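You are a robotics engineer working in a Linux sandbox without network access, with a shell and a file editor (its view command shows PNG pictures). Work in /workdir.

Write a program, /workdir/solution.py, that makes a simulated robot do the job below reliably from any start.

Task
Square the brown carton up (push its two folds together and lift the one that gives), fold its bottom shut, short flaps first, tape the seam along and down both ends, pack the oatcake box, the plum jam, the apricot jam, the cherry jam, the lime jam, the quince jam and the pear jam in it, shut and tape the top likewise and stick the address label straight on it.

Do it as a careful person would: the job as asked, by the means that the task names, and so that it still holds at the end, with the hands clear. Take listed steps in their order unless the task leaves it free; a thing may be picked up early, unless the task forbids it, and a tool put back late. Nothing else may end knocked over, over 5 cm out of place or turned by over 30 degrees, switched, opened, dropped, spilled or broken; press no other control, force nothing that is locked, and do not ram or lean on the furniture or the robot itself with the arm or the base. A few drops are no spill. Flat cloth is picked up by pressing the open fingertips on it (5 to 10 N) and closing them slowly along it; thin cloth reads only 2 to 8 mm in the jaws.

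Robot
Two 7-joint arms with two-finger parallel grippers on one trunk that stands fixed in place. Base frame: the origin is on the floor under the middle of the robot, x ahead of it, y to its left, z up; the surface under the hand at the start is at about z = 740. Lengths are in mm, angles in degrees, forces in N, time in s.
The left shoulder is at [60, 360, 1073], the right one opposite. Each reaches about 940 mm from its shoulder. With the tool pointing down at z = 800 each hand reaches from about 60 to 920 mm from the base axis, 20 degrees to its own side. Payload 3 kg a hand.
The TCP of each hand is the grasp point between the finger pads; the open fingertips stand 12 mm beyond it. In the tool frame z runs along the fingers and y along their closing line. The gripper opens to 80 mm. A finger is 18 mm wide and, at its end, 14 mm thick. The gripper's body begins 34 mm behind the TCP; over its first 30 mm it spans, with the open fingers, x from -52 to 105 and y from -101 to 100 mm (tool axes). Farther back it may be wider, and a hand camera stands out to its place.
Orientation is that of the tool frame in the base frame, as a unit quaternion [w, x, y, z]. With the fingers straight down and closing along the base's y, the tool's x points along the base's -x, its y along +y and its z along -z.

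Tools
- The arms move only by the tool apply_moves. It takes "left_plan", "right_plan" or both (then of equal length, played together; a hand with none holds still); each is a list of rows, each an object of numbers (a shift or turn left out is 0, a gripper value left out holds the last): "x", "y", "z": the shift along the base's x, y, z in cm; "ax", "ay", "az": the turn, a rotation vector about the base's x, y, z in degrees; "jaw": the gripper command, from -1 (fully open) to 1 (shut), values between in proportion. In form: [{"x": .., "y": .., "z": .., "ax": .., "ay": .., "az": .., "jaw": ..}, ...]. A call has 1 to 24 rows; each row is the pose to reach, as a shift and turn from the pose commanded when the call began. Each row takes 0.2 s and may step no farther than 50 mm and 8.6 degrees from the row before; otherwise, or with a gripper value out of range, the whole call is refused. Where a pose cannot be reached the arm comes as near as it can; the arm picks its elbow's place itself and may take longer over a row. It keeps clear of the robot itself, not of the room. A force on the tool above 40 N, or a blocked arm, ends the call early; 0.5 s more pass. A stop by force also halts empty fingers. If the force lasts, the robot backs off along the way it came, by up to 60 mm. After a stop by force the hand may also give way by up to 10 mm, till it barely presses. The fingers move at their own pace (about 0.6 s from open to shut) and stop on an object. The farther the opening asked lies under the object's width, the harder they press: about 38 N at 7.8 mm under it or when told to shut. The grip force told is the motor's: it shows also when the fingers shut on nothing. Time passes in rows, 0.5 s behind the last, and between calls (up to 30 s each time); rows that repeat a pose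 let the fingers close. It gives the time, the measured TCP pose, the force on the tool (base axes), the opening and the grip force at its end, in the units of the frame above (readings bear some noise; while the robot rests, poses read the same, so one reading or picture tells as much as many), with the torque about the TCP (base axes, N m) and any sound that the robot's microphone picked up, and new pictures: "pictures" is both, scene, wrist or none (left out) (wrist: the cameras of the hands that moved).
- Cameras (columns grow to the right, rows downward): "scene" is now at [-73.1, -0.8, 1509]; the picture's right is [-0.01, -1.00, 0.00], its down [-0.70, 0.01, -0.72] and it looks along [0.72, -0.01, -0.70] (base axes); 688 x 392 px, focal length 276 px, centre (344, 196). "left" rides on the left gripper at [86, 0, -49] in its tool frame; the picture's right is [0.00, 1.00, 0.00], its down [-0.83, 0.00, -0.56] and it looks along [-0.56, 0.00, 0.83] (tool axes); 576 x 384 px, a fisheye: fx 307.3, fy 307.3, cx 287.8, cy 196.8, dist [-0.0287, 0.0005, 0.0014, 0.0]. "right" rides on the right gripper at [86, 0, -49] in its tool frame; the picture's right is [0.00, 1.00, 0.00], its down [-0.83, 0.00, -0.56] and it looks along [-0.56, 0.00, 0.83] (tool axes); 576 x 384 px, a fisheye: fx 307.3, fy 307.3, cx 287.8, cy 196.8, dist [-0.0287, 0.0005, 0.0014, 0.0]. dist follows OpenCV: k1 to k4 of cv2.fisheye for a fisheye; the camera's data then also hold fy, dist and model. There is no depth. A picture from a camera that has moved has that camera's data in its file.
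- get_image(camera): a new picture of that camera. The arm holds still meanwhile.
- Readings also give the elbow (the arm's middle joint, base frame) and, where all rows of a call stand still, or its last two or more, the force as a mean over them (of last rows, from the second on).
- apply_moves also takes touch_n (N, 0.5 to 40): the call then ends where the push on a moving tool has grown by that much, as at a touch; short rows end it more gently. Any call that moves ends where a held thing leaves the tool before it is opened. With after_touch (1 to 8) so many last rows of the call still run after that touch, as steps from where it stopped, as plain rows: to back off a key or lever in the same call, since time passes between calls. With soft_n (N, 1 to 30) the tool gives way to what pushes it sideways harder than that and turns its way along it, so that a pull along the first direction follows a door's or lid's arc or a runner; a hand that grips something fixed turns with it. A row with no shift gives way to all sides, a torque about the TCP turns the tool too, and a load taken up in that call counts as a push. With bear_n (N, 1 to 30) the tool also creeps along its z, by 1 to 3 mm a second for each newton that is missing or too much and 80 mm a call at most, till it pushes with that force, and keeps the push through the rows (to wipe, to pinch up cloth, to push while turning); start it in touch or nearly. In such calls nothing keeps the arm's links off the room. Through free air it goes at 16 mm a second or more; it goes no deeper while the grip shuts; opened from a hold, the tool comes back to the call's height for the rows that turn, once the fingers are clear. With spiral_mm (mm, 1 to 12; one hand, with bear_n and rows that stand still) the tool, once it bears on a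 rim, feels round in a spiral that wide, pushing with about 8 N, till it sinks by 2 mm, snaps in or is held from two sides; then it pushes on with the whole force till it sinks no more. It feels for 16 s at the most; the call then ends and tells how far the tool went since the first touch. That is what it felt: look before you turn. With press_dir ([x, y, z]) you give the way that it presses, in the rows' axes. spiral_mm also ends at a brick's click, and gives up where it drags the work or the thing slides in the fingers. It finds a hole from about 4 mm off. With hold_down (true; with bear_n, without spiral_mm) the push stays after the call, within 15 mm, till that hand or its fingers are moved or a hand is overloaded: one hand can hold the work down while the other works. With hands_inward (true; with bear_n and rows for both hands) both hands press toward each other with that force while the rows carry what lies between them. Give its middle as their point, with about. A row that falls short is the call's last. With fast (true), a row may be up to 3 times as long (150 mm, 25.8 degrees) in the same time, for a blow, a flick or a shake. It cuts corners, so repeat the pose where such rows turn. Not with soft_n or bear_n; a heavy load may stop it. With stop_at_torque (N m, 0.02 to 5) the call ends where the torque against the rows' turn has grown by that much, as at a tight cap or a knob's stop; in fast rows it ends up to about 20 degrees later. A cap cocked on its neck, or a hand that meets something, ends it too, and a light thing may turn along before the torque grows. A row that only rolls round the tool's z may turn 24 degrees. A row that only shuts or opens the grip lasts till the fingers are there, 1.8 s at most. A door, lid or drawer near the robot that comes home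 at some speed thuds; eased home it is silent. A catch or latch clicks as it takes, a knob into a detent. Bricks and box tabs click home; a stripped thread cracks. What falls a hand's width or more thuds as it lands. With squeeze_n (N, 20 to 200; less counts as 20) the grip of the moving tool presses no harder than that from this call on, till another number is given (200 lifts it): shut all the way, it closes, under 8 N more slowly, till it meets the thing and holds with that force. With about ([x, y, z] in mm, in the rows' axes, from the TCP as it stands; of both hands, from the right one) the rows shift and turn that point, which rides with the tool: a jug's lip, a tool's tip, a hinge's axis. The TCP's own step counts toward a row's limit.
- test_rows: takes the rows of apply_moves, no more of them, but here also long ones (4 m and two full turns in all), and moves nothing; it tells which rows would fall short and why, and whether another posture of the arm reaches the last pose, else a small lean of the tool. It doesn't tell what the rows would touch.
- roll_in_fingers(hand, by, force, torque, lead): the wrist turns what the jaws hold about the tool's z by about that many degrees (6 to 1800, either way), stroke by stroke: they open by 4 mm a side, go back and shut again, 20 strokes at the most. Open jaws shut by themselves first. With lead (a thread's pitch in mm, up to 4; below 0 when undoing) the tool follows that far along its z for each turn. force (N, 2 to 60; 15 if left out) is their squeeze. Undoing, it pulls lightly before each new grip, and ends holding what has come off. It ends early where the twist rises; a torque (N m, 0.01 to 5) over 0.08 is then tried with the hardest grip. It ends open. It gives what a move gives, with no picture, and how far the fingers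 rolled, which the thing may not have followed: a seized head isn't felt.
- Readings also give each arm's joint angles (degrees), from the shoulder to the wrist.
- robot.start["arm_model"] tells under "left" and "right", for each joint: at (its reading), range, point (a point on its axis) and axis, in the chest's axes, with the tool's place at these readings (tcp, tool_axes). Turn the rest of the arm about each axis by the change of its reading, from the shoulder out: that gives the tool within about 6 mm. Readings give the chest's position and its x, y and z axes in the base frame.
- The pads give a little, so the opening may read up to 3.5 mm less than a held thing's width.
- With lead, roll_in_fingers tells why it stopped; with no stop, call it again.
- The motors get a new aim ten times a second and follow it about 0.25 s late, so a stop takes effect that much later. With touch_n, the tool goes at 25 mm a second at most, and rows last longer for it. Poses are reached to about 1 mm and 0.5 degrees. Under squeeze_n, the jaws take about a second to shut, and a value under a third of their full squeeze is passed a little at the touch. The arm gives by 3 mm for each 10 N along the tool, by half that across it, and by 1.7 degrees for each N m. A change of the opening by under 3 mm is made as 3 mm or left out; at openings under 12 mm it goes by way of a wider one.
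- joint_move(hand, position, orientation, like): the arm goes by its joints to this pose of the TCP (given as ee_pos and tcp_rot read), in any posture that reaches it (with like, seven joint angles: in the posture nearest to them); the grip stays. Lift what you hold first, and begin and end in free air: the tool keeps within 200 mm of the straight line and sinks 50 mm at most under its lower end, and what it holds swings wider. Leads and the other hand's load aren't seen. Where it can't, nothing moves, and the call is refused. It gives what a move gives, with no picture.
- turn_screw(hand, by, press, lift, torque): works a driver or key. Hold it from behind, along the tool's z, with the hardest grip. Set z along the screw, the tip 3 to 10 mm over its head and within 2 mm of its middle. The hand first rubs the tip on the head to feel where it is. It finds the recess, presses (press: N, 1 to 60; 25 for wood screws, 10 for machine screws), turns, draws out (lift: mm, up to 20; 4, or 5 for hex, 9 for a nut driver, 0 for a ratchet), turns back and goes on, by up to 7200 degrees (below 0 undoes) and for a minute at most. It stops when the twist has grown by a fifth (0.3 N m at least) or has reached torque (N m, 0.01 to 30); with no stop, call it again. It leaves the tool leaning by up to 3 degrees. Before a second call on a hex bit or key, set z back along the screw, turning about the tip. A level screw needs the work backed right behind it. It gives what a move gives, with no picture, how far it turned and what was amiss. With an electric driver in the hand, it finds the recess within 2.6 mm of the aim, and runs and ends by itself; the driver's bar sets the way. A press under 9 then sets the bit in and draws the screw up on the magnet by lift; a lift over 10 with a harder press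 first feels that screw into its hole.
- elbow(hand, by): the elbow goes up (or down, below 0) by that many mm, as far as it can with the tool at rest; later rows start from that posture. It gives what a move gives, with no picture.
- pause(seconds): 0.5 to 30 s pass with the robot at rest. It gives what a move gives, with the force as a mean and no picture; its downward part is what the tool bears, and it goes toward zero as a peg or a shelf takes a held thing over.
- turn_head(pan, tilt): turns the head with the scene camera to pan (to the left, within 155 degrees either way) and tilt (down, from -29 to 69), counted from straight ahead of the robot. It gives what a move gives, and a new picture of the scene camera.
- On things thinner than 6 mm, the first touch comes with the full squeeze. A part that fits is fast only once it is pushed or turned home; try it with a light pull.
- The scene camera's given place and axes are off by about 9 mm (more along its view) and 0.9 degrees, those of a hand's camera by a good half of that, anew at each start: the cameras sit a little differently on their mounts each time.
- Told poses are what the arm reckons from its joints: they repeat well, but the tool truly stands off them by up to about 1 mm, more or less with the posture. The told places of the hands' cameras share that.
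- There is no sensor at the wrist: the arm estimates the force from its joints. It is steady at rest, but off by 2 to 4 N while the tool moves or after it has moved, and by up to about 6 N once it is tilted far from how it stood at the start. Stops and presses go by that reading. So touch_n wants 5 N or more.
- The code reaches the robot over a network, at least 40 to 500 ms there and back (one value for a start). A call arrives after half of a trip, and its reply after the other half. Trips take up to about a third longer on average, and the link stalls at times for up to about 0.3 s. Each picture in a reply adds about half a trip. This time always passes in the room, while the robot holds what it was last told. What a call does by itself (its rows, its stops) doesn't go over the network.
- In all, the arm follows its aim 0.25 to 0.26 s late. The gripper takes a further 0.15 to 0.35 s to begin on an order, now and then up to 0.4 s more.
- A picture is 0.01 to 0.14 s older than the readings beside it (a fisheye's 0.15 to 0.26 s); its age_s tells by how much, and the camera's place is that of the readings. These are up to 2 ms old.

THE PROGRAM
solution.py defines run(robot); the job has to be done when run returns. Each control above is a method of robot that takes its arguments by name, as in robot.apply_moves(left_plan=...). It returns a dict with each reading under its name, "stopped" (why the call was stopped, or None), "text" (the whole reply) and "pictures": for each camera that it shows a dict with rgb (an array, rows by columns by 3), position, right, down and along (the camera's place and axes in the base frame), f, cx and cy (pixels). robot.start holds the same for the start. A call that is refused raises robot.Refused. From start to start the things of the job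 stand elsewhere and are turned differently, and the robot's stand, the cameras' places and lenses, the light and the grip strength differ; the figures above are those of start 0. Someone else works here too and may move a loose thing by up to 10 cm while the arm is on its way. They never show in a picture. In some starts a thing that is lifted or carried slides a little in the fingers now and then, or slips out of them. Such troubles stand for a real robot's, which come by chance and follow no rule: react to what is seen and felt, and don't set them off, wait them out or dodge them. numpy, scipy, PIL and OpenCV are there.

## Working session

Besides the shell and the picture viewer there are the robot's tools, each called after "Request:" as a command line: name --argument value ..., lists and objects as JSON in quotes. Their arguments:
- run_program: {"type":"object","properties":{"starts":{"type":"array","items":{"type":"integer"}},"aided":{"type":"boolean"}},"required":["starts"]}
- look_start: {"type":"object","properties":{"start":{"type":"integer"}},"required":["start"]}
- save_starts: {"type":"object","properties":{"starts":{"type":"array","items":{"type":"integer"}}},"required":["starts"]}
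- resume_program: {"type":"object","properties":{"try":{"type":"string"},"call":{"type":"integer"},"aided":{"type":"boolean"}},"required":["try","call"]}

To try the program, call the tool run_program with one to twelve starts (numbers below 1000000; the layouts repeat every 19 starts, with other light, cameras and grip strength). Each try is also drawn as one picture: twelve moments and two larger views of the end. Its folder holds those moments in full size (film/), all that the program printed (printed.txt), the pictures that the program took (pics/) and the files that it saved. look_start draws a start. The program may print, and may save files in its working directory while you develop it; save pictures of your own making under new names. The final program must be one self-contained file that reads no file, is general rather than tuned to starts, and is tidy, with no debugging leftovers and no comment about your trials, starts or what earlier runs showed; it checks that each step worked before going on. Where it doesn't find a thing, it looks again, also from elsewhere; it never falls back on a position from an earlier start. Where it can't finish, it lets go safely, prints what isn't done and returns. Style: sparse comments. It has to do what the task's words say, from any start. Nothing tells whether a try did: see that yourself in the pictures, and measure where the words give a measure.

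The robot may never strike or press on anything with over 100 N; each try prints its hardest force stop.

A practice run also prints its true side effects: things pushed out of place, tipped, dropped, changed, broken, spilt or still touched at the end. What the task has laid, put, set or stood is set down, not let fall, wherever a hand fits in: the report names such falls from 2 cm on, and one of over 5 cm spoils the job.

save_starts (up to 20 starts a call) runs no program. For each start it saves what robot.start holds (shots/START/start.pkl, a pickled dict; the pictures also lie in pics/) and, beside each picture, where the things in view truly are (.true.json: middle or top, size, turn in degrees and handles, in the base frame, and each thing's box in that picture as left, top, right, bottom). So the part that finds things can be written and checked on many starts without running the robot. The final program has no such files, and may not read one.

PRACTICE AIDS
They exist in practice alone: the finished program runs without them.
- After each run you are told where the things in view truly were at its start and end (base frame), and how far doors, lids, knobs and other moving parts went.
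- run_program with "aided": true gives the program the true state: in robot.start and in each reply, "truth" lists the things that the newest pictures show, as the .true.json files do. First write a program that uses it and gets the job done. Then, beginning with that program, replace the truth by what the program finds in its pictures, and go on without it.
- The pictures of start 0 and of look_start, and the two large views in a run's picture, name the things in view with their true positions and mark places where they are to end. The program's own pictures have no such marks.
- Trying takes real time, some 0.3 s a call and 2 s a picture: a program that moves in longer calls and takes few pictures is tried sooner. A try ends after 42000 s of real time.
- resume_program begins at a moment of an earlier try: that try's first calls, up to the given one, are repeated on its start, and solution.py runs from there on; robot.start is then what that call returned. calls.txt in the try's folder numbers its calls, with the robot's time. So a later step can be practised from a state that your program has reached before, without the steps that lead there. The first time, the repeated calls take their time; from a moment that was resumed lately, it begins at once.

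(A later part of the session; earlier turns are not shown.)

```bash
cd /workdir/src; ls -la; wc -l p*.py; grep -n "class SidelongJob" -A 200 p6_job.py
```

```text
total 168
drwxr-xr-x  2 agent agent  4096 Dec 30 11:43 .
drwxr-xr-x 17 agent agent  4096 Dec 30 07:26 ..
-rw-r--r--  1 agent agent  7125 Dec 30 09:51 dbg.py
-rwxr-xr-x  1 agent agent   659 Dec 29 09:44 go.sh
-rwxr-xr-x  1 agent agent   117 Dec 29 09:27 mk.sh
-rw-r--r--  1 agent agent 11297 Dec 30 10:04 p1_core.py
-rw-r--r--  1 agent agent 17280 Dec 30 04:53 p2_view.py
-rw-r--r--  1 agent agent 11007 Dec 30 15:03 p3_pilot.py
-rw-r--r--  1 agent agent 11959 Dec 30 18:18 p4_moves.py
-rw-r--r--  1 agent agent  6138 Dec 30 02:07 p5_carton.py
-rw-r--r--  1 agent agent 47312 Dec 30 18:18 p6_job.py
-rw-r--r--  1 agent agent   232 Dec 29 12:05 x_card.py
-rw-r--r--  1 agent agent  3357 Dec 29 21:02 x_fall.py
-rw-r--r--  1 agent agent   973 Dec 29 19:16 x_fine.py
-rw-r--r--  1 agent agent  1251 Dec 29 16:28 x_lay.py
-rw-r--r--  1 agent agent  1561 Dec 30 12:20 x_slide.py
-rw-r--r--  1 agent agent   728 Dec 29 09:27 x_survey.py
-rw-r--r--  1 agent agent  2025 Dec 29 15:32 x_tuck.py
-rw-r--r--  1 agent agent   678 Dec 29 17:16 x_up.py
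   312 p1_core.py
   340 p2_view.py
   216 p3_pilot.py
   224 p4_moves.py
   117 p5_carton.py
   940 p6_job.py
  2149 total
838:class SidelongJob(Job):
839-    """The job at a table so far off to the left that the right arm only reaches its edge.
840-    The left hand does all the fetching, and the carton goes nearer to the right arm to be taped."""
841-    flap, sliding = -1, (30, 36, 35)
842-    gun_pitch, gun_hold = 20, Ry(-20) @ DOWN
843-    label_hold = tool((1, 0, -1), (0, -1, 0))
844-    taping_posture, wait = None, 120
845-
846-    def settle(self):
847-        table = self.bot.table
848-        nearest = table.moved(0, table.local(SHOULDERS[RIGHT])[1])
849-        self.work, self.taping = nearest.moved(72, 100, -24), nearest.moved(68, 10, -3)
850-        self.handover, self.hang = nearest.moved(146, -283, -12), self.taping.moved(-40, -120)
851-        self.bot.home[RIGHT] = nearest.at(-320, -180, 1080)
852-
853-    def hand_for(self, place):
854-        return LEFT
855-
856-    def pick(self, hand, *args, **options):
857-        if hand == LEFT:
858-            self.bot.draw_back(RIGHT)
859-        return super().pick(hand, *args, **options)
860-
861-    def look_at(self, hand, frame, z, back, yaw):
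862-        if hand == LEFT:
863-            self.bot.draw_back(RIGHT)
864-        self.stand_at({hand: (vec(-back, 0, z), Rz(yaw) @ DOWN)}, Frame(frame.x, frame.y, bearing(frame.origin - SHOULDERS[hand])))
865-        return self.look(hand)
866-
867-    def clasping_frame(self):
868-        """The right hand cannot face a carton that is turned farther than for taping; clasping it turns it back."""
869-        return self.carton.frame.moved(0, 0, min(0, wrap(self.taping.yaw - self.carton.frame.yaw, 180)))
870-
871-    def gun_zone(self):
872-        return np.concatenate([gun_floor(within_reach(self.handover)), gun_floor(self.handover), floor(self.taping, 95, 130)])
873-
874-    def steps(self):
875-        first, *others, last = super().steps()
876-        return (first, ('bringing the tape gun near', self.hand_gun_over), ('turning the flat carton', self.turn_round), *others,
877-                ('putting the tape gun back', lambda: self.bring_gun(self.gun_place)), last)
878-
879-    def hand_gun_over(self):
880-        self.bring_gun(self.handover)
881-        self.gun_place, self.gun_home = self.gun_home or self.gun.frame, self.handover
882-
883-    def bring_gun(self, place):
884-        for _ in range(4):
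885-            self.look_for(LEFT, self.gun)
886-            if self.gun.frame.moved(45, 0).distance(place.moved(45, 0)) < 25:
887-                return
888-            self.make_room(np.concatenate(np.linspace(gun_floor(self.gun.frame), gun_floor(place), 8)))
889-            self.drag_gun(LEFT, lambda _: place)
890-        raise Trouble('the tape gun does not come along')
891-
892-    def turn_round(self):
893-        """Turns the flat carton under two fingertips, till the fold that gives lies on the left hand's side.
894-        They rub it to and fro meanwhile, since it follows their twist only while it slides."""
895-        bot, goal = self.bot, self.work.moved(20, -47, 180)
896-        places = goal, goal.moved(-12, -28)
897-        for _ in range(14):
898-            frame = self.carton.frame
899-            rest = wrap(goal.yaw - frame.yaw, about=60)
900-            if frame.distance(goal) < 15 and abs(rest) < 5:
901-                return
902-            self.make_room(np.concatenate([floor(frame, 136, 205)]
903-                                          + [floor(place.moved(0, 0, a), 136, 205) for place in places for a in range(0, 180, 15)]))
904-            twist = np.clip(rest, -70, 70) * (frame.distance(goal) < 60)
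905-            yaws = middle_yaw(LEFT, goal.origin) + twist * np.linspace(-.5, .5, 3 + 2 * int(abs(twist) / 9))
906-            holds = [Rz(yaw) @ DOWN for yaw in yaws]
907-            bot.draw_back(RIGHT)
908-            bot.travel({LEFT: [(frame.at(0, 0, TABLE + 43), holds[0], 80), (goal.at(0, 0, TABLE + 25), holds[-1])]})
909-            with suppress(Stopped):
910-                bot.press({LEFT: -UP}, lambda: bot.force(LEFT)[2], 15, 3, 30)
911-                z = bot.aim[LEFT][0][2]
912-                bot.play({LEFT: [(places[i % 2].at(0, 0, z), R) for i, R in enumerate(holds)]}, step=11, rest=1)
913-                self.carton.frame = Frame(goal.x, goal.y, frame.yaw + .6 * twist)
914-            bot.shift({LEFT: 40 * UP}, step=10)
915-            self.inspect(lying, [0])
916-        raise Trouble('the flat carton does not come round')
917-
918-    def tape(self, shape, rim):
919-        """The carton is turned on the first part of its way and then taken anew, since it drifts as it turns."""
920-        self.bring_gun(self.handover)
921-        usual, self.work = self.work, self.taping.moved(0, 58)
922-        self.slide(shape, rim, HALF_SHUT)
923-        self.work = self.taping
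924-        super().tape(shape, rim)
925-        self.work = usual if shape is BOTTOM_UP else self.taping.moved(30, 100, -3)
926-        self.align(shape, rim, SHUT)
927-
928-
929-def run(robot):
930-    table, _ = find_bench(robot)
931-    job = SidelongJob(robot) if table.local(SHOULDERS[RIGHT])[0] < -620 else Job(robot)
932-    names, steps = zip(*job.steps())
933-    for i, step in enumerate(steps):
934-        try:
935-            step()
936-        except Exception as trouble:
937-            print(f'Stopped: {trouble}. Not done:', ', '.join(names[i:]))
938-            job.give_up()
939-            return
940-    print('The carton is packed, taped and labelled.')
```

```bash
cd /workdir/src; sed -n 1,470p p6_job.py
```

```text
# ---------------------------------------------------------------- the job

SURVEY = ((20, 300, 1080, 0, 0), (130, 220, 1040, 55, 8), (100, 370, 940, 0, 8),
          (170, 340, 1080, -90, 12), (240, 330, 1020, -170, 8))
CAMERA = vec(86, 0, -49)
TURN_UP = dict(low=TABLE + 88.5, high=TABLE + 135.5, rolls=(30, -60), dips=(12, 12), carry=TABLE + 172)
TURN_OVER = dict(low=TABLE + 107, high=TABLE + 82, rolls=(180, 0), dips=(-12, -3, -.1, -.1, .1, .1, 4, 13), carry=TABLE + 180)
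SPREAD, HALF_SHUT, SHUT = [-58, -58, -18, -18], [87, 87, 44, 44], [90] * 4
# Jars at one end of the carton: x, y, the hand's yaw, its pitch on the jar, and the jar's tilt on the way in.
SLOTS = (56, 79, 0, -6, 16), (-56, 79, 180, -6, 16), (0, 72, 180, -12, 0)
LOOKS = {BOX: [BOX, FALLEN_BOX], FALLEN_BOX: [BOX, FALLEN_BOX], FALLEN_JAR: [JAR]}
WIDTHS = {JAR: [49], FALLEN_JAR: [49, 63], BOX: [39], FALLEN_BOX: [59], GUN: [22]}
TURNS = {JAR: range(0, 360, 30), FALLEN_JAR: (0, -30, 30), BOX: (0, 180), FALLEN_BOX: (0, 180), GUN: [0]}
# Pitches and cants of the hand for moving goods, the easiest first.
SLANTS = (((0, 15, -15, 30, -30, 42, -42, -52), [0]), ((20, -20, 25, -25, -30), [0]), ((-36, -47, -52), [0]),
          ((0, 30, -30, 42, -42, -50), (-14, 14)))
RAISING = [(vec(12, 0, TABLE + 25), Ry(lean) @ Rz(yaw) @ DOWN, opening)
           for opening in (80, 68) for lean, yaw in ((48, 0), (35, 180), (25, 180))]
SHIFTING = [(Rz(yaw) @ vec(-10 * np.sign(pitch), 0, TABLE + 29), Rz(yaw) @ Rx(cant) @ Ry(-pitch) @ DOWN, 80)
            for pitch, cant, yaw in product((0, 20, -20, 35, -35, -50), (0, 12, -12), range(0, 360, 90))]
BY_NECK, BY_TAIL = 14, 28                    # the hand's pitch on the tape gun, to carry it and to drag it


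def stretch(hand, p, R):
    """How far the wrist must at least be from the shoulder; 719 is a straight arm."""
    x, y, z = (p - SHOULDERS[hand]) @ R
    return np.hypot(np.hypot(x, y) - 88, z - 210)


def footprint(frame, path):
    """The places on the table over which a hand comes lower than the goods' tops."""
    P = np.concatenate([frame.points(p + hand_points(w) @ R.T) for p, R, w in path])
    return P[P[:, 2] < JAR_TOP + 15] * (1, 1, 0) + UP * TABLE


def floor(frame, length, width):
    return np.array([frame.at(x, y, TABLE) for x in np.linspace(-length, length, 9) for y in np.linspace(-width, width, 9)])


def grasps(kind, pitches, cants=(0,)):
    """Ways to hold a thing, in its own frame."""
    if kind is GUN:
        return [(vec(-80 * (pitch == BY_TAIL), 0, TABLE + 29), Ry(-pitch) @ DOWN, 56) for pitch in pitches]
    openings = [opening for opening in (80, 64) if opening > WIDTHS[kind][0] + 12]
    yaws = range(0, 360, 10 if kind is JAR else 180)
    return [(Rz(yaw) @ vec(-6 * np.sign(pitch) * (abs(pitch) > 45), 0, kind.top - 3 - np.clip(abs(pitch) - 12, 0, 30) / 6),
             Rz(yaw) @ Rx(cant) @ Ry(-pitch) @ DOWN, opening)
            for opening, pitch, cant, yaw in product(openings, pitches, cants, yaws)]


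def gun_floor(frame):
    """The places on the table that the tape gun and a hand on it take up."""
    return np.r_[footprint(frame, grasps(GUN, [BY_TAIL, BY_NECK])), floor(frame.moved(40, 20), 150, 62)]


def capacity(spots, taken, enough):
    """How many more jars fit on some spots once one is taken."""
    for count in range(enough):
        spots = spots[np.linalg.norm(spots - taken, axis=1) > 70]
        if not len(spots):
            return count
        taken = spots[np.linalg.norm(spots - spots.mean(0), axis=1).argmax()]
    return enough


def find_bench(robot):
    pictures = [robot.start['pictures'][h] for h in SIDES]
    return find_table([View(p, table_colour(p), np.zeros(6)) for p in pictures])


def within_reach(gun):
    """Where a tape gun that lies there has to be drawn, along its handle, before it can be lifted."""
    places = [gun.moved(-d, 0) for d in range(0, 150, 10)]
    return min(places, key=lambda place: max(703, stretch(RIGHT, *place.pose(*grasps(GUN, [BY_NECK])[0])[:2])))


class Job:
    flap = 1                                 # the long flap that the right hand works on: 1 is the far one
    sliding = 20, 0, 12                      # how the hands slide the carton: depth under its rim, roll and dip
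    gun_pitch, gun_hold = BY_NECK, Ry(7) @ DOWN
    label_hold = tool((1, 0, -1), (0, 1, 0))
    taping_posture, wait = vec(61, 4, -42, 139, -156, 53, -4), -45

    def __init__(self, robot):
        self.robot, self.bot = robot, Pilot(robot)
        self.green, self.mounts = {}, {h: np.zeros(6) for h in SIDES}
        self.held, self.gun_home, self.views = {}, None, []

    # ---- looking

    def look(self, *hands):
        """Views from hands' cameras. Pictures lag, so the arms first come to rest."""
        self.bot.rest()
        pictures = {h: self.robot.get_image(camera=h)['pictures'][h] for h in hands}
        for h, picture in pictures.items():
            if h not in self.green:
                self.green[h] = table_colour(picture)
        return [View(picture, self.green[h], self.mounts[h]) for h, picture in pictures.items()]

    def stand_at(self, posts, frame):
        """Brings hands to poses to look from, or as near as the walls and their reach allow."""
        bot, paths = self.bot, {}
        for hand, post in posts.items():
            p, R = frame.pose(*post)
            x, y, z = bot.table.local(p)
            out = bot.table.at(x, np.clip(y, 180 - bot.half_width, bot.half_width - 180), z) - SHOULDERS[hand]
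            places = [SHOULDERS[hand] + out * (share, share, 1) for share in np.linspace(1, .5, 51) * max(1, 340 / norm(out[:2]))]
            paths[hand] = [(min(places, key=lambda p: max(690, stretch(hand, p, R))), R, 80)]
        bot.travel(paths)

    def survey(self):
        bot = self.bot
        bot.table, bot.half_width = find_bench(self.robot)
        views = {h: [] for h in SIDES}
        for shift in (0, 0, 0, 0, 0), (20, -70, 50, 25, 0), (-20, 40, 30, -25, 0):
            for x, y, z, yaw, pitch in np.add(SURVEY, shift):
                self.stand_at({h: (vec(x, s * y, z), Rz(s * yaw) @ Ry(pitch) @ DOWN) for h, s in SIDES.items()}, bot.table)
                for h, view in zip(SIDES, self.look(*SIDES)):
                    views[h].append(view)
            if self.take_stock(views):
                return self.settle()
        raise Trouble('not all things are in sight')

    def take_stock(self, views):
        """Finds the things of the job in both hands' views. Tells whether all are there."""
        bot, every = self.bot, views[LEFT] + views[RIGHT]
        area = bot.table.moved(300, 0), 760, 1240
        self.box, self.label, self.gun, self.carton = (Thing(k, k.search(every, *area)[0][1]) for k in (BOX, LABEL, GUN, FLAT))
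        bot.things = [self.box, self.label, self.gun, self.carton]

        def lids():
            found = JAR.search(every, bot.table.moved(230, 0), 500, 1200, count=12)
            return [Frame(f.x, f.y, 0) for score, f in found if score > JAR.least and bot.gap(f.at(0, 0, TABLE)) > 12]

        self.mounts = calibrate(views, lids()[:6])
        bot.table, bot.half_width = find_table(every)
        jars = [Thing(JAR, f) for f in (JAR.fit(every, f) for f in lids()) if f][:6]
        frames = [thing.kind.fit(every, thing.frame) for thing in bot.things]
        if len(jars) < 6 or None in frames:
            return False
        for thing, frame in zip(bot.things, frames):
            thing.frame = frame
        self.goods = [self.box] + name_jams(every, jars)
        bot.things += jars
        return True

    def settle(self):
        x = self.bot.table.x + 92
        y = -3 - .6 * (x - 620)
        spare = np.clip(y - self.bot.table.y + self.bot.half_width - 475, 0, 25)
        self.work, self.hang = Frame(x, y - spare, -6 - spare / 6), Frame(570, -20, 0)

    def sightings(self, kind, thing, views, size):
        """Places on the table near a thing's last one that look like a kind and are not taken, as (score, frame)."""
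        return [(score, f) for score, f in kind.search(views, thing.frame, size + 160, size + 160, count=4)
                if score > kind.least and f.distance(thing.frame) < size / 2 and self.bot.table.local(f.origin)[0] > -20
                and self.bot.gap(f.at(0, 0, kind.top - 15), thing) > 5]

    def refind(self, thing, views, size=260, kinds=None):
        """Finds a thing at or near its last place. Tells whether it was found."""
        for kind in kinds or LOOKS.get(thing.kind, [thing.kind]):
            for place in [thing.frame] * (kind is GUN) + [f for _, f in self.sightings(kind, thing, views, size)]:
                frame = kind.fit(views, place)
                if frame and (kind is not BOX or plain_top(views, frame)):
                    thing.become(kind, frame)
                    return True
        return False

    def find_fallen(self, jar, views):
        others = [thing for thing in self.bot.things if thing is not jar]
        for score, frame in self.sightings(FALLEN_JAR, jar, [view.without(others) for view in views], 400):
            if score > JAR.search(views, frame, 120, 120)[0][0]:
                jar.become(FALLEN_JAR, frame)
                return True
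        return False

    def look_at(self, hand, frame, z, back, yaw):
        self.stand_at({hand: (vec(min(frame.x - back, 760), frame.y, z), Rz(yaw) @ DOWN)}, BASE)
        return self.look(hand)

    def look_for(self, hand, thing):
        """Looks for a thing from several sides. A fallen jar is stood up; the box may stay on its side."""
        for post in 2 * [(960, 50, 0), (1040, 110, 30), (1040, 110, -30)]:
            views = self.look_at(hand, thing.frame, *post)
            if thing.kind in (JAR, FALLEN_JAR) and self.find_fallen(thing, views):
                if self.find_fallen(thing, self.look_at(hand, thing.frame, 960, 0, 0)) and self.stand_up(hand, thing):
                    return
            elif self.refind(thing, views, 400):
                return
        raise Trouble(f'the {thing.name} is not to be found')

    def inspect(self, shape, angles):
        """Looks at the carton from its ends and finds its place and the angles of its shape."""
        for higher in 0, 90, 150:
            z = max(shape(angles)[..., 2].max() + 110, TABLE + 290) + higher
            self.stand_at({h: ((0, end * 250, z), crosswise(end, 14)) for h, end in self.ends().items()}, self.carton.frame)
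            self.views = self.look(*SIDES)
            choices = range(0, 139, 6) if shape is lying else [a for a in range(-72, 91, 6) if a > min(angles) - 75]
            frame, found, match = self.fit_carton(shape, angles, choices)
            if match > .45:
                self.carton.frame, self.carton.blocks = frame, bounds(shape(found))
                return found
        raise Trouble('the carton is not as it should be')

    def fit_carton(self, shape, angles, choices=()):
        return fit_carton(self.views, self.carton.frame, shape, angles, choices)

    # ---- picking and placing

    def choose(self, hand, options, thing):
        """The best of some (frame, grasp) pairs for a hand, or None."""
        bot, ranked = self.bot, []
        for rank, (frame, grasp) in enumerate(options):
            p, R, opening = frame.pose(*grasp)
            room = min(bot.room_along(hand, [(p + UP * z, R) for z in (0, 20, 50, 100)], opening=opening, skip=thing),
                       (p + BODY @ R.T)[:, 2].min() - TABLE - 10)
            twist = abs(lean_and_yaw(hand, p, R) - lean_and_yaw(hand, *bot.aim[hand]))[2]
            if room > 2 and (reach := stretch(hand, p, R)) < 716:
                ranked.append((min(room, 20) - max(0, reach - 670, 330 - reach) / 3 - twist / 25
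                               - norm(lean_and_yaw(hand, p, R)[:2]) / 3 + opening / 4, rank))
        for first_try in True, False:
            found = []
            for merit, rank in sorted(ranked, reverse=True)[:16]:
                if found and merit <= max(found)[0]:
                    break
                frame, grasp = options[rank]
                way = bot.plan(hand, [frame.pose(*offset(grasp, 0, 0, z)) for z in (45, 0, 88)])
                if way.margin > 5:
                    found.append((merit - 15 * (way.plain < 12), rank))
            if found:
                return options[max(found)[1]]
            if ranked and first_try:
                bot.draw_back(hand)
        return None

    def pick(self, hand, thing, pitches, cants=(0,), lift=88):
        """Looks at a thing from close by and takes it. Tells if there was a way to."""
        bot = self.bot
        for _ in range(6):
            choice = self.choose(hand, [(thing.frame, g) for g in grasps(thing.kind, pitches, cants)], thing)
            if choice is None:
                return False
            kind, (planned, grasp) = thing.kind, choice
            try:
                bot.travel({hand: [offset(grasp, 0, 0, z) for z in (45, 0, 88)]}, planned)
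            except NoWay:
                return False
            height = max(45, 94 - grasp[1][2] @ CAMERA) + 60 * (BY_TAIL in pitches)
            bot.glide({hand: planned.pose(*offset(grasp[:2], 0, 0, height))})
            if not self.refind(thing, self.look(hand)):
                self.look_for(hand, thing)
                continue
            if thing.kind is not GUN:
                thing.frame = thing.frame.moved(0, 0, wrap(planned.yaw - thing.frame.yaw) if thing.kind is JAR
                                                else 180 * round(wrap(planned.yaw - thing.frame.yaw) / 180))
            if thing.kind is kind and thing.frame.distance(planned) < 10 and abs(wrap(thing.frame.yaw - planned.yaw)) < 8:
                if self.take(hand, thing, grasp, lift):
                    return True
        raise Trouble(f'the {thing.name} cannot be picked up')

    def take(self, hand, thing, grasp, lift=88):
        bot = self.bot
        widths, squeeze = vec(*WIDTHS[thing.kind]), 200 if thing.kind is GUN else 20
        bot.play({hand: [offset(grasp, 0, 0, 30)]}, thing.frame)
        if bot.feel(hand, thing.frame.at(*grasp[0]), 9) or abs(bot.grip(hand, 0, squeeze_n=squeeze) - widths).min() > 6:
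            bot.grip(hand, grasp[2])
            bot.shift({hand: UP * 45}, step=20)
            return False
        bot.things.remove(thing)
        closing = grasp[1][:, 1]
        grasp = grasp[0], turn(np.degrees(np.cross(closing, unit(closing * (1, 1, 0))))) @ grasp[1], grasp[2]
        self.held[hand] = thing, grasp
        bot.load[hand] = (thing.corners() - grasp[0]) @ grasp[1]
        bot.shift({hand: UP * lift}, step=16)
        return True

    def put(self, hand, frame, pose, way, play, clear, blind):
        """Lowers what a hand holds by some offsets from a pose till it stands, and lets go. Tells if there was room."""
        bot = self.bot
        over = offset(pose[:2], *way[0][:2], clear)
        try:
            bot.travel({hand: [over, pose[:2], over]}, frame)
        except NoWay:
            return False
        if blind:
            bot.play({hand: [offset(over, 0, 0, -blind)]}, frame, step=12, rest=1)
        bot.feel(hand, frame.points(pose[0] + way), 14 if self.held[hand][0] is self.gun else 7)
        if bot.pose(hand)[0][2] > pose[0][2] + 18:
            bot.play({hand: [over]}, frame, step=20)
            return False
        self.let_go(hand, play, clear)
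        return True

    def let_go(self, hand, play, clear):
        bot = self.bot
        bot.grip(hand, min(80, bot.width(hand) + play))
        del self.held[hand]
        bot.load[hand] = np.zeros((0, 3))
        bot.shift({hand: UP * 30}, step=12)
        bot.shift({hand: UP * (clear - 25)})

    def put_on_table(self, hand, *zones):
        """Stands what a hand holds outside the first zone that leaves a place, else where it came from.
        Tells if it has moved."""
        thing, grasp = self.held[hand]
        home = thing.frame
        for places in chain(*(self.free_places(hand, thing, zone) for zone in zones), [[home]]):
            places = [f.moved(0, 0, yaw) for f in places for yaw in TURNS[thing.kind]]
            while choice := self.choose(hand, [(f, (*grasp[:2], self.bot.width(hand) + 18)) for f in places], thing):
                if self.put(hand, choice[0], grasp, [-3 * UP], 14, 88, 0):
                    thing.frame = choice[0]
                    self.bot.things.append(thing)
                    return thing.frame.distance(home) > 1
                places = [f for f in places if f.distance(choice[0]) > 70]
        raise Trouble(f'no place for the {thing.name}')

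    def stand_up(self, hand, jar):
        """Stands a fallen jar up, or else lays it where there is room for that. Tells if it stands."""
        for left in 3, 2, 1, 0:
            raising = self.choose(hand, [(jar.frame, g) for g in RAISING], jar)
            if raising or not (left and self.thin_out(jar.frame, 100)):
                break
        choice = raising or self.choose(hand, [(jar.frame, g) for g in SHIFTING], jar)
        require(choice, f'the {jar.name} has fallen out of reach')
        _, R, opening = grasp = choice[1]
        self.bot.travel({hand: [offset(grasp, 0, 0, z) for z in (60, 0, 60)]}, jar.frame)
        if not self.take(hand, jar, grasp):
            return False
        zone = floor(self.work, 110, 200)
        if raising:
            jar.become(JAR, jar.frame)
            self.held[hand] = jar, (vec(0, 0, TABLE + 44), Ry(-90) @ R, opening)
        else:
            zone = np.r_[zone, floor(self.bot.table.moved(200, SIDES[hand] * (self.bot.half_width - 35)), 200, 35)]
        self.put_on_table(hand, zone)
        return bool(raising)

    def handle(self, hand, errand):
        """Does an errand with a thing in the hand, and begins anew when that slips out."""
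        lost = None
        for _ in range(5):
            try:
                if lost:
                    self.look_for(hand, lost)
                return errand()
            except Slipped:
                require(hand in self.held, 'a hand lost its hold')
                lost, _ = self.held.pop(hand)
                self.bot.load[hand] = np.zeros((0, 3))
                self.bot.grip(hand, 80)
                lost.frame = Frame(*self.bot.pose(hand)[0][:2], lost.frame.yaw)
                self.bot.things.append(lost)
        raise Trouble('things keep slipping out of the fingers')

    def look_over(self):
        """Makes sure of where the loose things are now."""
        self.stand_at({h: (vec(40, s * 310, 1050), DOWN) for h, s in SIDES.items()}, self.bot.table)
        views = self.look(*SIDES)
        for thing in self.bot.things:
            seen, known = [min(views, key=lambda view: norm(view.position - thing.frame.origin))], thing.frame
            if thing is not self.carton and not thing.kind.fit(seen, known):
                if self.refind(thing, seen, kinds=[thing.kind]) and thing.frame.distance(known) < 15:
                    thing.frame = known

    def hand_for(self, place):
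        return LEFT if place.y > self.work.y else RIGHT

    def ends(self):
        """The carton's end that each hand works at."""
        return {h: side * np.sign(cos(self.carton.frame.yaw)) for h, side in SIDES.items()}

    def tumbling_legs(self, end, start, how):
        goal = self.work.moved(0, 0, 180 * round((start.yaw - self.work.yaw) / 180))
        return tumbling_legs(end, start, goal, **how)

    def squared(self, angle, slide):
        """Where the carton will lie when it has been opened from an angle."""
        return self.carton.frame.moved(*slide).moved(0, 25 * (1 - cos(angle)) - 47)

    def squaring_paths(self, angle, slide):
        """Both hands' waypoints for opening the carton and for standing it up."""
        return {h: [self.carton.frame.pose(*w) for w in sum(opening_legs(end, angle, slide), [])]
                + sum(self.tumbling_legs(end, self.squared(angle, slide), TURN_UP), [])
                for h, end in self.ends().items()}

    def best_slide(self, angle):
        """How the carton should slide while it is opened, so that the hands reach it and keep off the tools."""
        def cost(slide):
            paths = self.squaring_paths(angle, slide)
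            P = footprint(BASE, paths[LEFT] + paths[RIGHT])
            from_edge = self.bot.table.local(self.squared(angle, slide).origin)[0]
            wrists = self.bot.table.local(np.array([p - 295 * R[:, 2] for p, R, _ in paths[LEFT] + paths[RIGHT]]))
            return (max([695] + [stretch(h, *w[:2]) for h in SIDES for w in paths[h]]) + norm(slide) / 100
                    + max(0, abs(wrists[:, 1]).max() + (55 if angle else 15) - self.bot.half_width)
                    + max(0, 20 - min(thing.gap(P).min() for thing in (self.gun, self.label))) + max(0, 115 - from_edge))

        if angle > 30 or cost((0, 0, 0)) < 698:
            return 0, 0, 0
        return min(product((0, -35, -70), (30, 0, -30, -60, -90, -120), vec(0, -.5, -1) * wrap(self.carton.frame.yaw, 180)), key=cost)

    def squaring_zone(self, angle, slide):
        P = [footprint(BASE, path) for path in self.squaring_paths(angle, slide).values()]
        return np.concatenate(P + [floor(self.carton.frame, 136, 130 + 85 * cos(angle)), floor(self.work, 95, 130),
                                   floor(self.squared(angle, slide), 136, 130)])

    def tumbling_zone(self, start, how):
        P = [footprint(BASE, sum(self.tumbling_legs(end, start, how), [])) for end in (1, -1)]
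        return np.concatenate(P + [floor(self.work, 95, 130)])

    def gun_zone(self):
        near, home = within_reach(self.gun.frame), self.gun_home or self.gun.frame
        drags = [footprint(place, grasps(GUN, [BY_TAIL])) for place in (near, home) if near.distance(home) > 5]
        return np.concatenate([footprint(near, grasps(GUN, [BY_NECK])), *drags])

    def loose(self):
        return [t for t in self.goods if t in self.bot.things]

    def stand_aside(self, thing, zone):
        """Moves a thing out of a zone, if possible to where it may stay till it is packed."""
        hand, later = self.hand_for(thing.frame), [self.gun_zone(), self.tumbling_zone(self.work, TURN_OVER)]
        if self.box in self.loose() and thing is not self.box:
            later += [footprint(self.box.frame, grasps(self.box.kind, [0]))]

        def errand():
            return (any(self.pick(hand, thing, *slants) for slants in SLANTS)
                    and self.put_on_table(hand, np.concatenate([zone, *later]), zone))

        return self.handle(hand, errand)

    def make_room(self, zone):
        """Stands goods aside that are in a zone, or that will be hard to reach."""
        moved = False
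        for _ in range(14):
            awkward = [t for t in self.loose()
                       if t.gap(zone).min() < 18 or not 330 < norm((t.frame.origin - SHOULDERS[self.hand_for(t.frame)])[:2]) < 790]
            if any(self.stand_aside(thing, zone) for thing in awkward):
                moved = True
            elif moved:
                self.look_over()
                moved = False
            else:
                break
        require(all(t.gap(zone).min() > -10 for t in self.loose()), 'there is no room to work in')

    def thin_out(self, place, size):
        """Stands one of the goods that are nearest to a place aside. Tells if it could."""
        near = [t for t in self.loose() if t.kind is not FALLEN_JAR and t.frame.distance(place) < 200]
        return any(self.stand_aside(t, floor(place, size, size)) for t in sorted(near, key=lambda t: t.frame.distance(place))[:3])

    def fetch(self, hand, thing, pitch):
        """Picks a thing up as it has to be held for packing; first moves it or a neighbour if need be."""
        for left in 4, 3, 2, 1, 0:
            if self.pick(hand, thing, (pitch,)):
                return
            require(left and self.thin_out(thing.frame, 50), f'the {thing.name} is out of reach')

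    def drag_gun(self, hand, goal):
        """Slides the tape gun by its tail to a place that depends on where it lies."""
        def errand():
            require(self.pick(hand, self.gun, [BY_TAIL], lift=0), 'the tape gun is out of reach')
            self.gun_home = self.gun_home or self.gun.frame
            place = goal(self.gun.frame)
            self.bot.play({hand: [self.held[hand][1][:2]]}, place, step=10)
            self.let_go(hand, 14, 88)
            self.gun.frame = place
            self.bot.things.append(self.gun)

        self.handle(hand, errand)

    def take_gun(self):
```

```bash
cd /workdir/src; sed -n 470,838p p6_job.py
```

```text
    def take_gun(self):
        for _ in range(3):
            self.make_room(self.gun_zone())
            if within_reach(self.gun.frame).distance(self.gun.frame):
                self.drag_gun(RIGHT, within_reach)
            if self.pick(RIGHT, self.gun, [self.gun_pitch]):
                self.gun_home = self.gun_home or self.gun.frame
                return
        raise Trouble('the tape gun is out of reach')

    def return_gun(self):
        def errand():
            if RIGHT not in self.held:
                self.take_gun()
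            self.gun.frame = within_reach(self.gun_home)
            self.put_on_table(RIGHT)

        self.handle(RIGHT, errand)
        if self.gun.frame.distance(self.gun_home) > 32:
            self.drag_gun(RIGHT, lambda _: self.gun_home)

    def free_places(self, hand, thing, keep_free):
        """Batches of places for a thing on one hand's side. The first leave room for others that have to move."""
        bot, merits, foot = self.bot, {}, thing.corners()[::2]
        yaws = {JAR: [0], FALLEN_JAR: [180]}.get(thing.kind, (0, 45, 90, 135))
        for x, y, yaw in product(np.arange(35, 420, 12), np.arange(bot.half_width - 48, -100, -12), yaws):
            frame = bot.table.moved(x, SIDES[hand] * y, yaw)
            reach = norm((frame.origin - SHOULDERS[hand])[:2])
            if 350 < reach < 780 and self.hand_for(frame) == hand:
                spare = Thing(thing.kind, frame).gap(keep_free).min()
                room = min(bot.gap(frame.points(foot)).min(), bot.table.local(frame.points(foot))[:, 0].min() + 10)
                if spare > 22 and room > 10 and bot.gap(frame.at(0, 0, TABLE + 130)) > 60:
                    merits[frame] = min(room, 40) + min(spare, 40) / 2 - max(0, reach - 750) / 2 - frame.distance(thing.frame) / 25
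        waiting = sum(self.hand_for(t.frame) == hand and t.gap(keep_free).min() < 18 for t in self.loose())
        spots = np.array([f.origin for f in merits])
        left = {f: capacity(spots, f.origin, waiting) for f in merits}
        apart = []
        for f in sorted(merits, key=lambda f: (left[f], merits[f]), reverse=True):
            if all(f.distance(g) > 30 for g in apart):
                apart.append(f)
        for count in range(waiting, -1, -1):
            yield [f for f in apart if left[f] == count][:9]

    # ---- the steps

    def begin(self, legs, *args, hands=SIDES, like=None, frame=None):
        """Travels to where a manoeuvre on the carton starts; gives its legs, ready to play."""
        legs = {h: legs(self.ends()[h], *args) for h in hands}
        self.bot.travel({h: sum(legs[h], []) for h in hands}, frame or self.carton.frame, like)
        return [dict(zip(hands, leg)) for leg in zip(*legs.values())]

    def back_out(self):
        self.bot.opening = {h: min(80, self.bot.width(h) + 6) for h in SIDES}
        for shift in (0, 10, 25), (0, 20, 15), (0, 0, 100):
            with suppress(Stopped, Slipped):
                self.bot.shift({h: vec(*shift) * (1, end, 1) for h, end in self.ends().items()}, self.carton.frame, step=12)

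    def perform(self, legs, *args, steps):
        """Plays a manoeuvre of both hands, and backs out of it if they are stopped."""
        try:
            for leg, step in zip(self.begin(legs, *args), steps):
                with suppress(Slipped):
                    self.bot.play(leg, self.carton.frame, step=step, degrees=8, rest=2)
        except Stopped:
            self.back_out()

    def square(self, angle=0):
        """Opens the carton, from the angle at which its walls stand, till it stays square."""
        for left in 4, 3, 2, 1, 0:
            if abs(angle - 90) < 14:
                return
            require(left, 'the carton does not stay square')
            try:
                self.open_out(0 if angle < 6 else min(angle, 80))
            except Stopped:
                self.back_out()
            angle = self.inspect(lying, [85])[0]

    def open_out(self, angle):
        """Opens the carton well past square, since its creases spring back."""
        bot, (lifter, holder) = self.bot, sorted(SIDES, key=self.ends().get)
        for last_try in False, False, True:
            frame, slide = self.carton.frame, self.best_slide(angle)
            self.make_room(self.squaring_zone(angle, slide))
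            down, meet, lift, let_go, *_ = self.begin(opening_legs, angle, slide)
            bot.play(down, frame, step=20)
            if angle or last_try or lies_flat_at(self.look(holder, lifter), frame):
                break
            self.inspect(lying, [0])
            self.look_over()
        bot.play(meet, frame, step=8)
        bot.play(lift, frame, step=5, degrees=4, rest=2)
        self.carton.frame = self.squared(angle, slide)
        sunk = bot.press({lifter: -UP}, lambda: bot.force(lifter)[2], 9, 2, 12)
        over, to_stop, back = ({lifter: leg} for leg in opening_legs(-1, angle, slide, sunk)[4:])
        bot.play({holder: let_go[holder]}, frame, step=25)
        bot.play(over, frame, step=6, rest=1)
        with suppress(Stopped):
            bot.play(to_stop, frame, step=5, touch_n=10)
        bot.play(back, frame, step=10)

    def clasping_frame(self):
        return self.carton.frame

    def tumble(self, how, shape, angles):
        """Takes the carton between both hands, turns it and sets it down at the work place."""
        bot = self.bot
        for _ in range(3):
            frame = self.clasping_frame()
            self.make_room(self.tumbling_zone(frame, how))
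            with suppress(Stopped):
                over, near, meet, carry, release, away = self.begin(self.tumbling_legs, frame, how, frame=BASE)
                bot.play(over, step=30)
                bot.play(near, step=10)
                bot.play(meet, step=4)
                bot.play({h: [clasp(end, frame, how['low'], how['rolls'][0], how['dips'][0])] for h, end in self.ends().items()},
                         step=3, rest=2)
                if sum(end * bot.force(h) for h, end in self.ends().items()) @ frame.R[:, 1] / 2 > 9:
                    break
            self.back_out()
            found = self.inspect(shape, angles)
            if shape is lying:
                self.square(found[0])
        else:
            raise Trouble('the hands get no hold on the carton')
        bot.play(carry, step=14, degrees=6)
        self.carton.frame = self.work
        try:
            bot.play(release, step=3)
            bot.play(away)
        except Stopped:
            self.back_out()

    def shut(self, shape, rim, angles):
        """Folds the short flaps in, then the long ones over them, creasing each so that it stays."""
        creased = False
        for _ in range(9):
            angles = self.inspect(shape, angles)
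            short, long = min(angles[:2]), min(angles[2:])
            if creased and short > 70 and long > 35:
                return
            creased = short > 70 and long > 23
            if creased:
                self.perform(crease_long_legs, rim, self.flap, steps=(40, 8, 10, 30))
                angles = HALF_SHUT
            elif short > 35:
                self.perform(tuck_legs, rim, steps=(40, 8, 40, 40, 8, 20))
                angles = [85, 85, 33, 33]
            else:
                self.perform(crease_short_legs, rim, short - 2, steps=(40, 12, 25))
                angles = [50, 50, *angles[2:]]
        raise Trouble('the flaps do not stay folded')

    def slide(self, shape, rim, angles):
        """Slides the carton to the work place."""
        depth, roll, dip = self.sliding
        z = rim - depth
        self.tumble(dict(low=z, high=z, rolls=(roll, roll), dips=(dip, dip), carry=z), shape, angles)
        self.inspect(shape, angles)

    def align(self, shape, rim, angles):
        for _ in range(2):
            if self.carton.frame.distance(self.work) > 10 or abs(self.carton.frame.yaw - self.work.yaw) > 2.5:
                self.slide(shape, rim, angles)

    def tape(self, shape, rim):
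        angles = HALF_SHUT
        for _ in range(3):
            self.align(shape, rim, angles)
            self.run_tape(shape, rim)
            angles = self.inspect(shape, SHUT)
            if min(angles[2:]) > 78 and tape_gaps(self.views, self.carton.frame, rim + LID) == 0:
                return
        raise Trouble('the tape does not hold the seam')

    def run_tape(self, shape, rim):
        bot, frame = self.bot, self.carton.frame
        hanging, least = self.hang.pose(GUN_HANGS, GUN_UPRIGHT @ self.gun_hold), (18, -66)

        def weak():
            return ramp(bot.squeeze(RIGHT), 34, 24)

        def legs(*leans):
            return taping_legs(rim + LID, self.gun_hold, weak(), *leans)

        def path(leans):
            return [hanging] + [frame.pose(*w) for w in sum(legs(*leans), [])]

        def leans_from(postures):
            def margin(leans):
                return bot.trace(RIGHT, postures, densify(path(leans)))[1].max()

            enough = min(10, max(0, margin(least) - 6))
            options = product(np.arange(36 + 14 * weak(), 20, -5), np.arange(-66 - 9 * weak(), -65, 3))
            return next((leans for leans in options if margin(leans) > enough), least)

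        def get_ready():
            self.take_gun()
            behind, push, off = self.begin(trimming_legs, hands=[LEFT], frame=self.hang)
            try:
                bot.travel({RIGHT: path(leans_from(bot.postures(RIGHT, *hanging)))}, like=self.taping_posture)
            except NoWay:
                bot.travel({RIGHT: path(least)}, like=self.taping_posture)
            leans = leans_from(bot.joints(RIGHT)[None])
            bot.play(behind, self.hang, step=25)
            bot.play(push, self.hang, step=8, rest=2)
            bot.play(off, self.hang, step=25)
            bot.load[RIGHT] = (self.gun.corners() - self.held[RIGHT][1][0]) @ self.gun_hold
            bot.play({RIGHT: legs(*leans)[0]}, frame, step=25)
            return leans

        leans = self.handle(RIGHT, get_ready)
        down, meet, up = ({RIGHT: leg} for leg in legs(*leans)[1:4])
        near, shut, ease, aside, back, lower, stay, rise, leave = self.begin(hold_legs, rim, self.wait, hands=[LEFT])
        bot.play(near, frame)
        bot.play(shut, frame, rest=2)
        self.carton.blocks = bounds(shape(SHUT))
        bot.play(down, frame, step=25, rest=2)
        tare = bot.force(RIGHT)[2]
        bot.play(meet, frame, step=4, rest=2)
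        bot.play(up, frame, step=5, degrees=3, rest=2)
        sink = bot.press({RIGHT: -UP}, lambda: bot.force(RIGHT)[2] - tare, 9, 5.6, 10)
        first, second, corner, end, cut, away = ({RIGHT: leg} for leg in legs(*leans, sink)[4:])
        bot.play(first, frame, step=8, rest=2)
        bot.play(ease, frame, step=4)
        bot.play(aside, frame)
        bot.play(second, frame, step=8, degrees=4, rest=2)
        bot.play(back, frame)
        with suppress(Stopped):
            bot.play(lower, frame)
            bot.play(stay, frame, step=5, rest=2)
        bot.play(corner, frame, step=5, rest=2)
        bot.play(end, frame, step=5, rest=2)
        bot.play(cut, frame, step=8, degrees=3)
        bot.play(rise, frame)
        bot.mind_elbow(LEFT, leave[LEFT], frame)
        bot.play(leave, frame)
        self.handle(RIGHT, lambda: RIGHT in self.held and bot.play(away, frame))
        self.return_gun()

    def spread(self):
        """Bends the top flaps outward, so that the hands fit in."""
        self.make_room(floor(self.work, 135, 205))
        angles = [0] * 4
        for _ in range(6):
            angles = self.inspect(TOP_UP, angles)
            if max(angles[:2]) > -42:
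                self.perform(spread_short_legs, steps=(25, 10, 25))
                angles = [*SPREAD[:2], *angles[2:]]
            elif max(angles[2:]) > -11:
                self.perform(spread_long_legs, steps=(25, 10, 25))
                angles = SPREAD
            else:
                return
        raise Trouble('the top flaps do not stay open')

    def pack(self):
        """The box goes in the middle, and three jars at each end."""
        slots = {side: list(SLOTS) for side in SIDES.values()}
        for thing in self.goods:
            hand = self.hand_for(thing.frame)
            side = SIDES[hand] if slots[SIDES[hand]] else -SIDES[hand]
            x, *slot = (28, 0, 0, 0, 0) if thing is self.box else slots[side].pop(0)
            require(any(self.handle(hand, lambda: self.stow(hand, thing, side, x + dx, *slot)) for dx in (0, -4, 4)),
                    f'the {thing.name} does not go in')

    def stow(self, hand, thing, side, x, y, yaw, pitch, tilt):
        bot, frame = self.bot, self.carton.frame
        self.fetch(hand, thing, pitch)
        if thing is self.box:
            pose, way = (vec(x, y, thing.kind.top + 1), DOWN), [-3 * UP]
        else:
            lean = Rx(side * 10) @ Rz(yaw) @ Ry(-tilt)
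            foot = vec(x, side * y, TABLE + 8 + 25 * norm(lean[2, :2]))
            pose = foot + lean @ UP * (self.held[hand][1][0][2] - TABLE), lean @ Ry(-pitch) @ DOWN
            # A tilted jar is not pressed down, or its foot slides. The middle one goes in where there is most room.
            way = [UP] if tilt else [(0, side * (WIDTHS[self.box.kind][0] / 2 - 37), 14), (0, 0, 14), -3 * UP]
        stowed = self.put(hand, frame, pose, way, 7, 190, 120)
        if stowed:
            bot.travel({hand: [(vec(0, SIDES[hand] * 250, TABLE + 290), DOWN, 80)]}, frame)
        else:
            self.put_on_table(hand, floor(frame, 110, 200))
            self.inspect(TOP_UP, SPREAD)
        return stowed

    def peel_label(self):
        bot = self.bot
        near, scoop, peel, lift = peeling_legs(self.label_hold)
        for _ in range(4):
            planned = self.label.frame = Frame(self.label.frame.x, self.label.frame.y, wrap(self.label.frame.yaw, 180, bot.table.yaw))
            bot.travel({LEFT: [(*w, 26) for w in near + scoop + lift]}, planned)
            bot.play({LEFT: near}, planned)
            if not self.refind(self.label, self.look(LEFT)):
                self.look_for(LEFT, self.label)
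            elif self.label.frame.distance(planned) < 10:
                frame = self.label.frame.moved(0, 0, 180 * round((planned.yaw - self.label.frame.yaw) / 180))
                with suppress(Stopped):
                    bot.play({LEFT: scoop}, frame, step=5, rest=1)
                    bot.grip(LEFT, 0, squeeze_n=20)
                with suppress(Slipped):
                    bot.play({LEFT: peel}, frame, step=4)
                bot.play({LEFT: lift}, frame, step=15)
                if not self.refind(self.label, self.look(LEFT)):
                    return
        raise Trouble('the label does not come off its stand')

    def lay_label(self):
        bot, frame = self.bot, self.carton.frame
        bot.load[LEFT] = np.array([(0, 0, 110)])
        _, over, pin, unpin = self.begin(pinning_legs, self.flap, hands=[RIGHT])
        near, lay, off, away = self.begin(labelling_legs, self.flap, self.label_hold, hands=[LEFT])
        bot.play(near, frame, step=15, rest=3)
        with suppress(Slipped):
            bot.play(lay, frame, step=6, rest=1)
        bot.load[LEFT] = np.zeros((0, 3))
        bot.play(over, frame, step=20)
        bot.play(pin, frame, step=5, rest=2)
        bot.grip(LEFT, 12)
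        bot.play(off, frame, step=5)
        bot.play(away, frame, step=15)
        bot.play(unpin, frame, step=20)

    def stick_label(self):
        bot = self.bot
        self.peel_label()
        for _ in range(3):
            self.lay_label()
            if place := self.find_stuck_label():
                break
        require(place, 'the label is not on the carton')
        hand = self.hand_for(self.work)
        spots = [(vec(x, 0, RIM + LID + 12), Rz(90 * np.sign(place.yaw)).T @ crosswise(SIDES[hand], 0), 30) for x in (-38, 0, 38)]
        bot.travel({hand: [offset(w, 0, 0, z) for w in spots for z in (30, 0)]}, place)
        for spot in spots:
            bot.play({hand: [offset(spot, 0, 0, 12)]}, place)
            require(bot.feel(hand, place.at(*spot[0]) - 6 * UP, 7), 'the label is not pressed on')
            bot.shift({hand: 14 * UP}, step=10)
        place = self.find_stuck_label()
        require(place and abs(wrap(place.yaw - self.carton.frame.yaw, 90)) < 8, 'the label is not straight')

    def find_stuck_label(self):
        self.inspect(TOP_UP, SHUT)
        return STUCK_LABEL.fit(self.views, STUCK_LABEL.search(self.views, self.carton.frame, 260, 320)[0][1])

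    def steps(self):
        return (('looking round', self.survey),
                ('squaring the carton', self.square),
                ('standing it bottom up', lambda: self.tumble(TURN_UP, lying, [85])),
                ('shutting the bottom', lambda: self.shut(BOTTOM_UP, HIGH_RIM, [0] * 4)),
                ('taping the bottom', lambda: self.tape(BOTTOM_UP, HIGH_RIM)),
                ('turning it over', lambda: self.tumble(TURN_OVER, BOTTOM_UP, SHUT)),
                ('spreading the top flaps', self.spread),
                ('packing', self.pack),
                ('shutting the top', lambda: self.shut(TOP_UP, RIM, SPREAD)),
                ('taping the top', lambda: self.tape(TOP_UP, RIM)),
                ('sticking the label on', self.stick_label),
                ('drawing the hands back', self.look_over))

    def give_up(self):
        """Sets down what the hands hold and draws them back."""
        def set_down(hand):
            self.put_on_table(hand, *[floor(self.work, 110, 200)] * (self.held[hand][0] is not self.gun))

        for hand, act in [*product(self.held, [set_down]), *product(SIDES, [self.bot.draw_back])]:
            with suppress(Trouble, self.robot.Refused):
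                act(hand)


class SidelongJob(Job):
```

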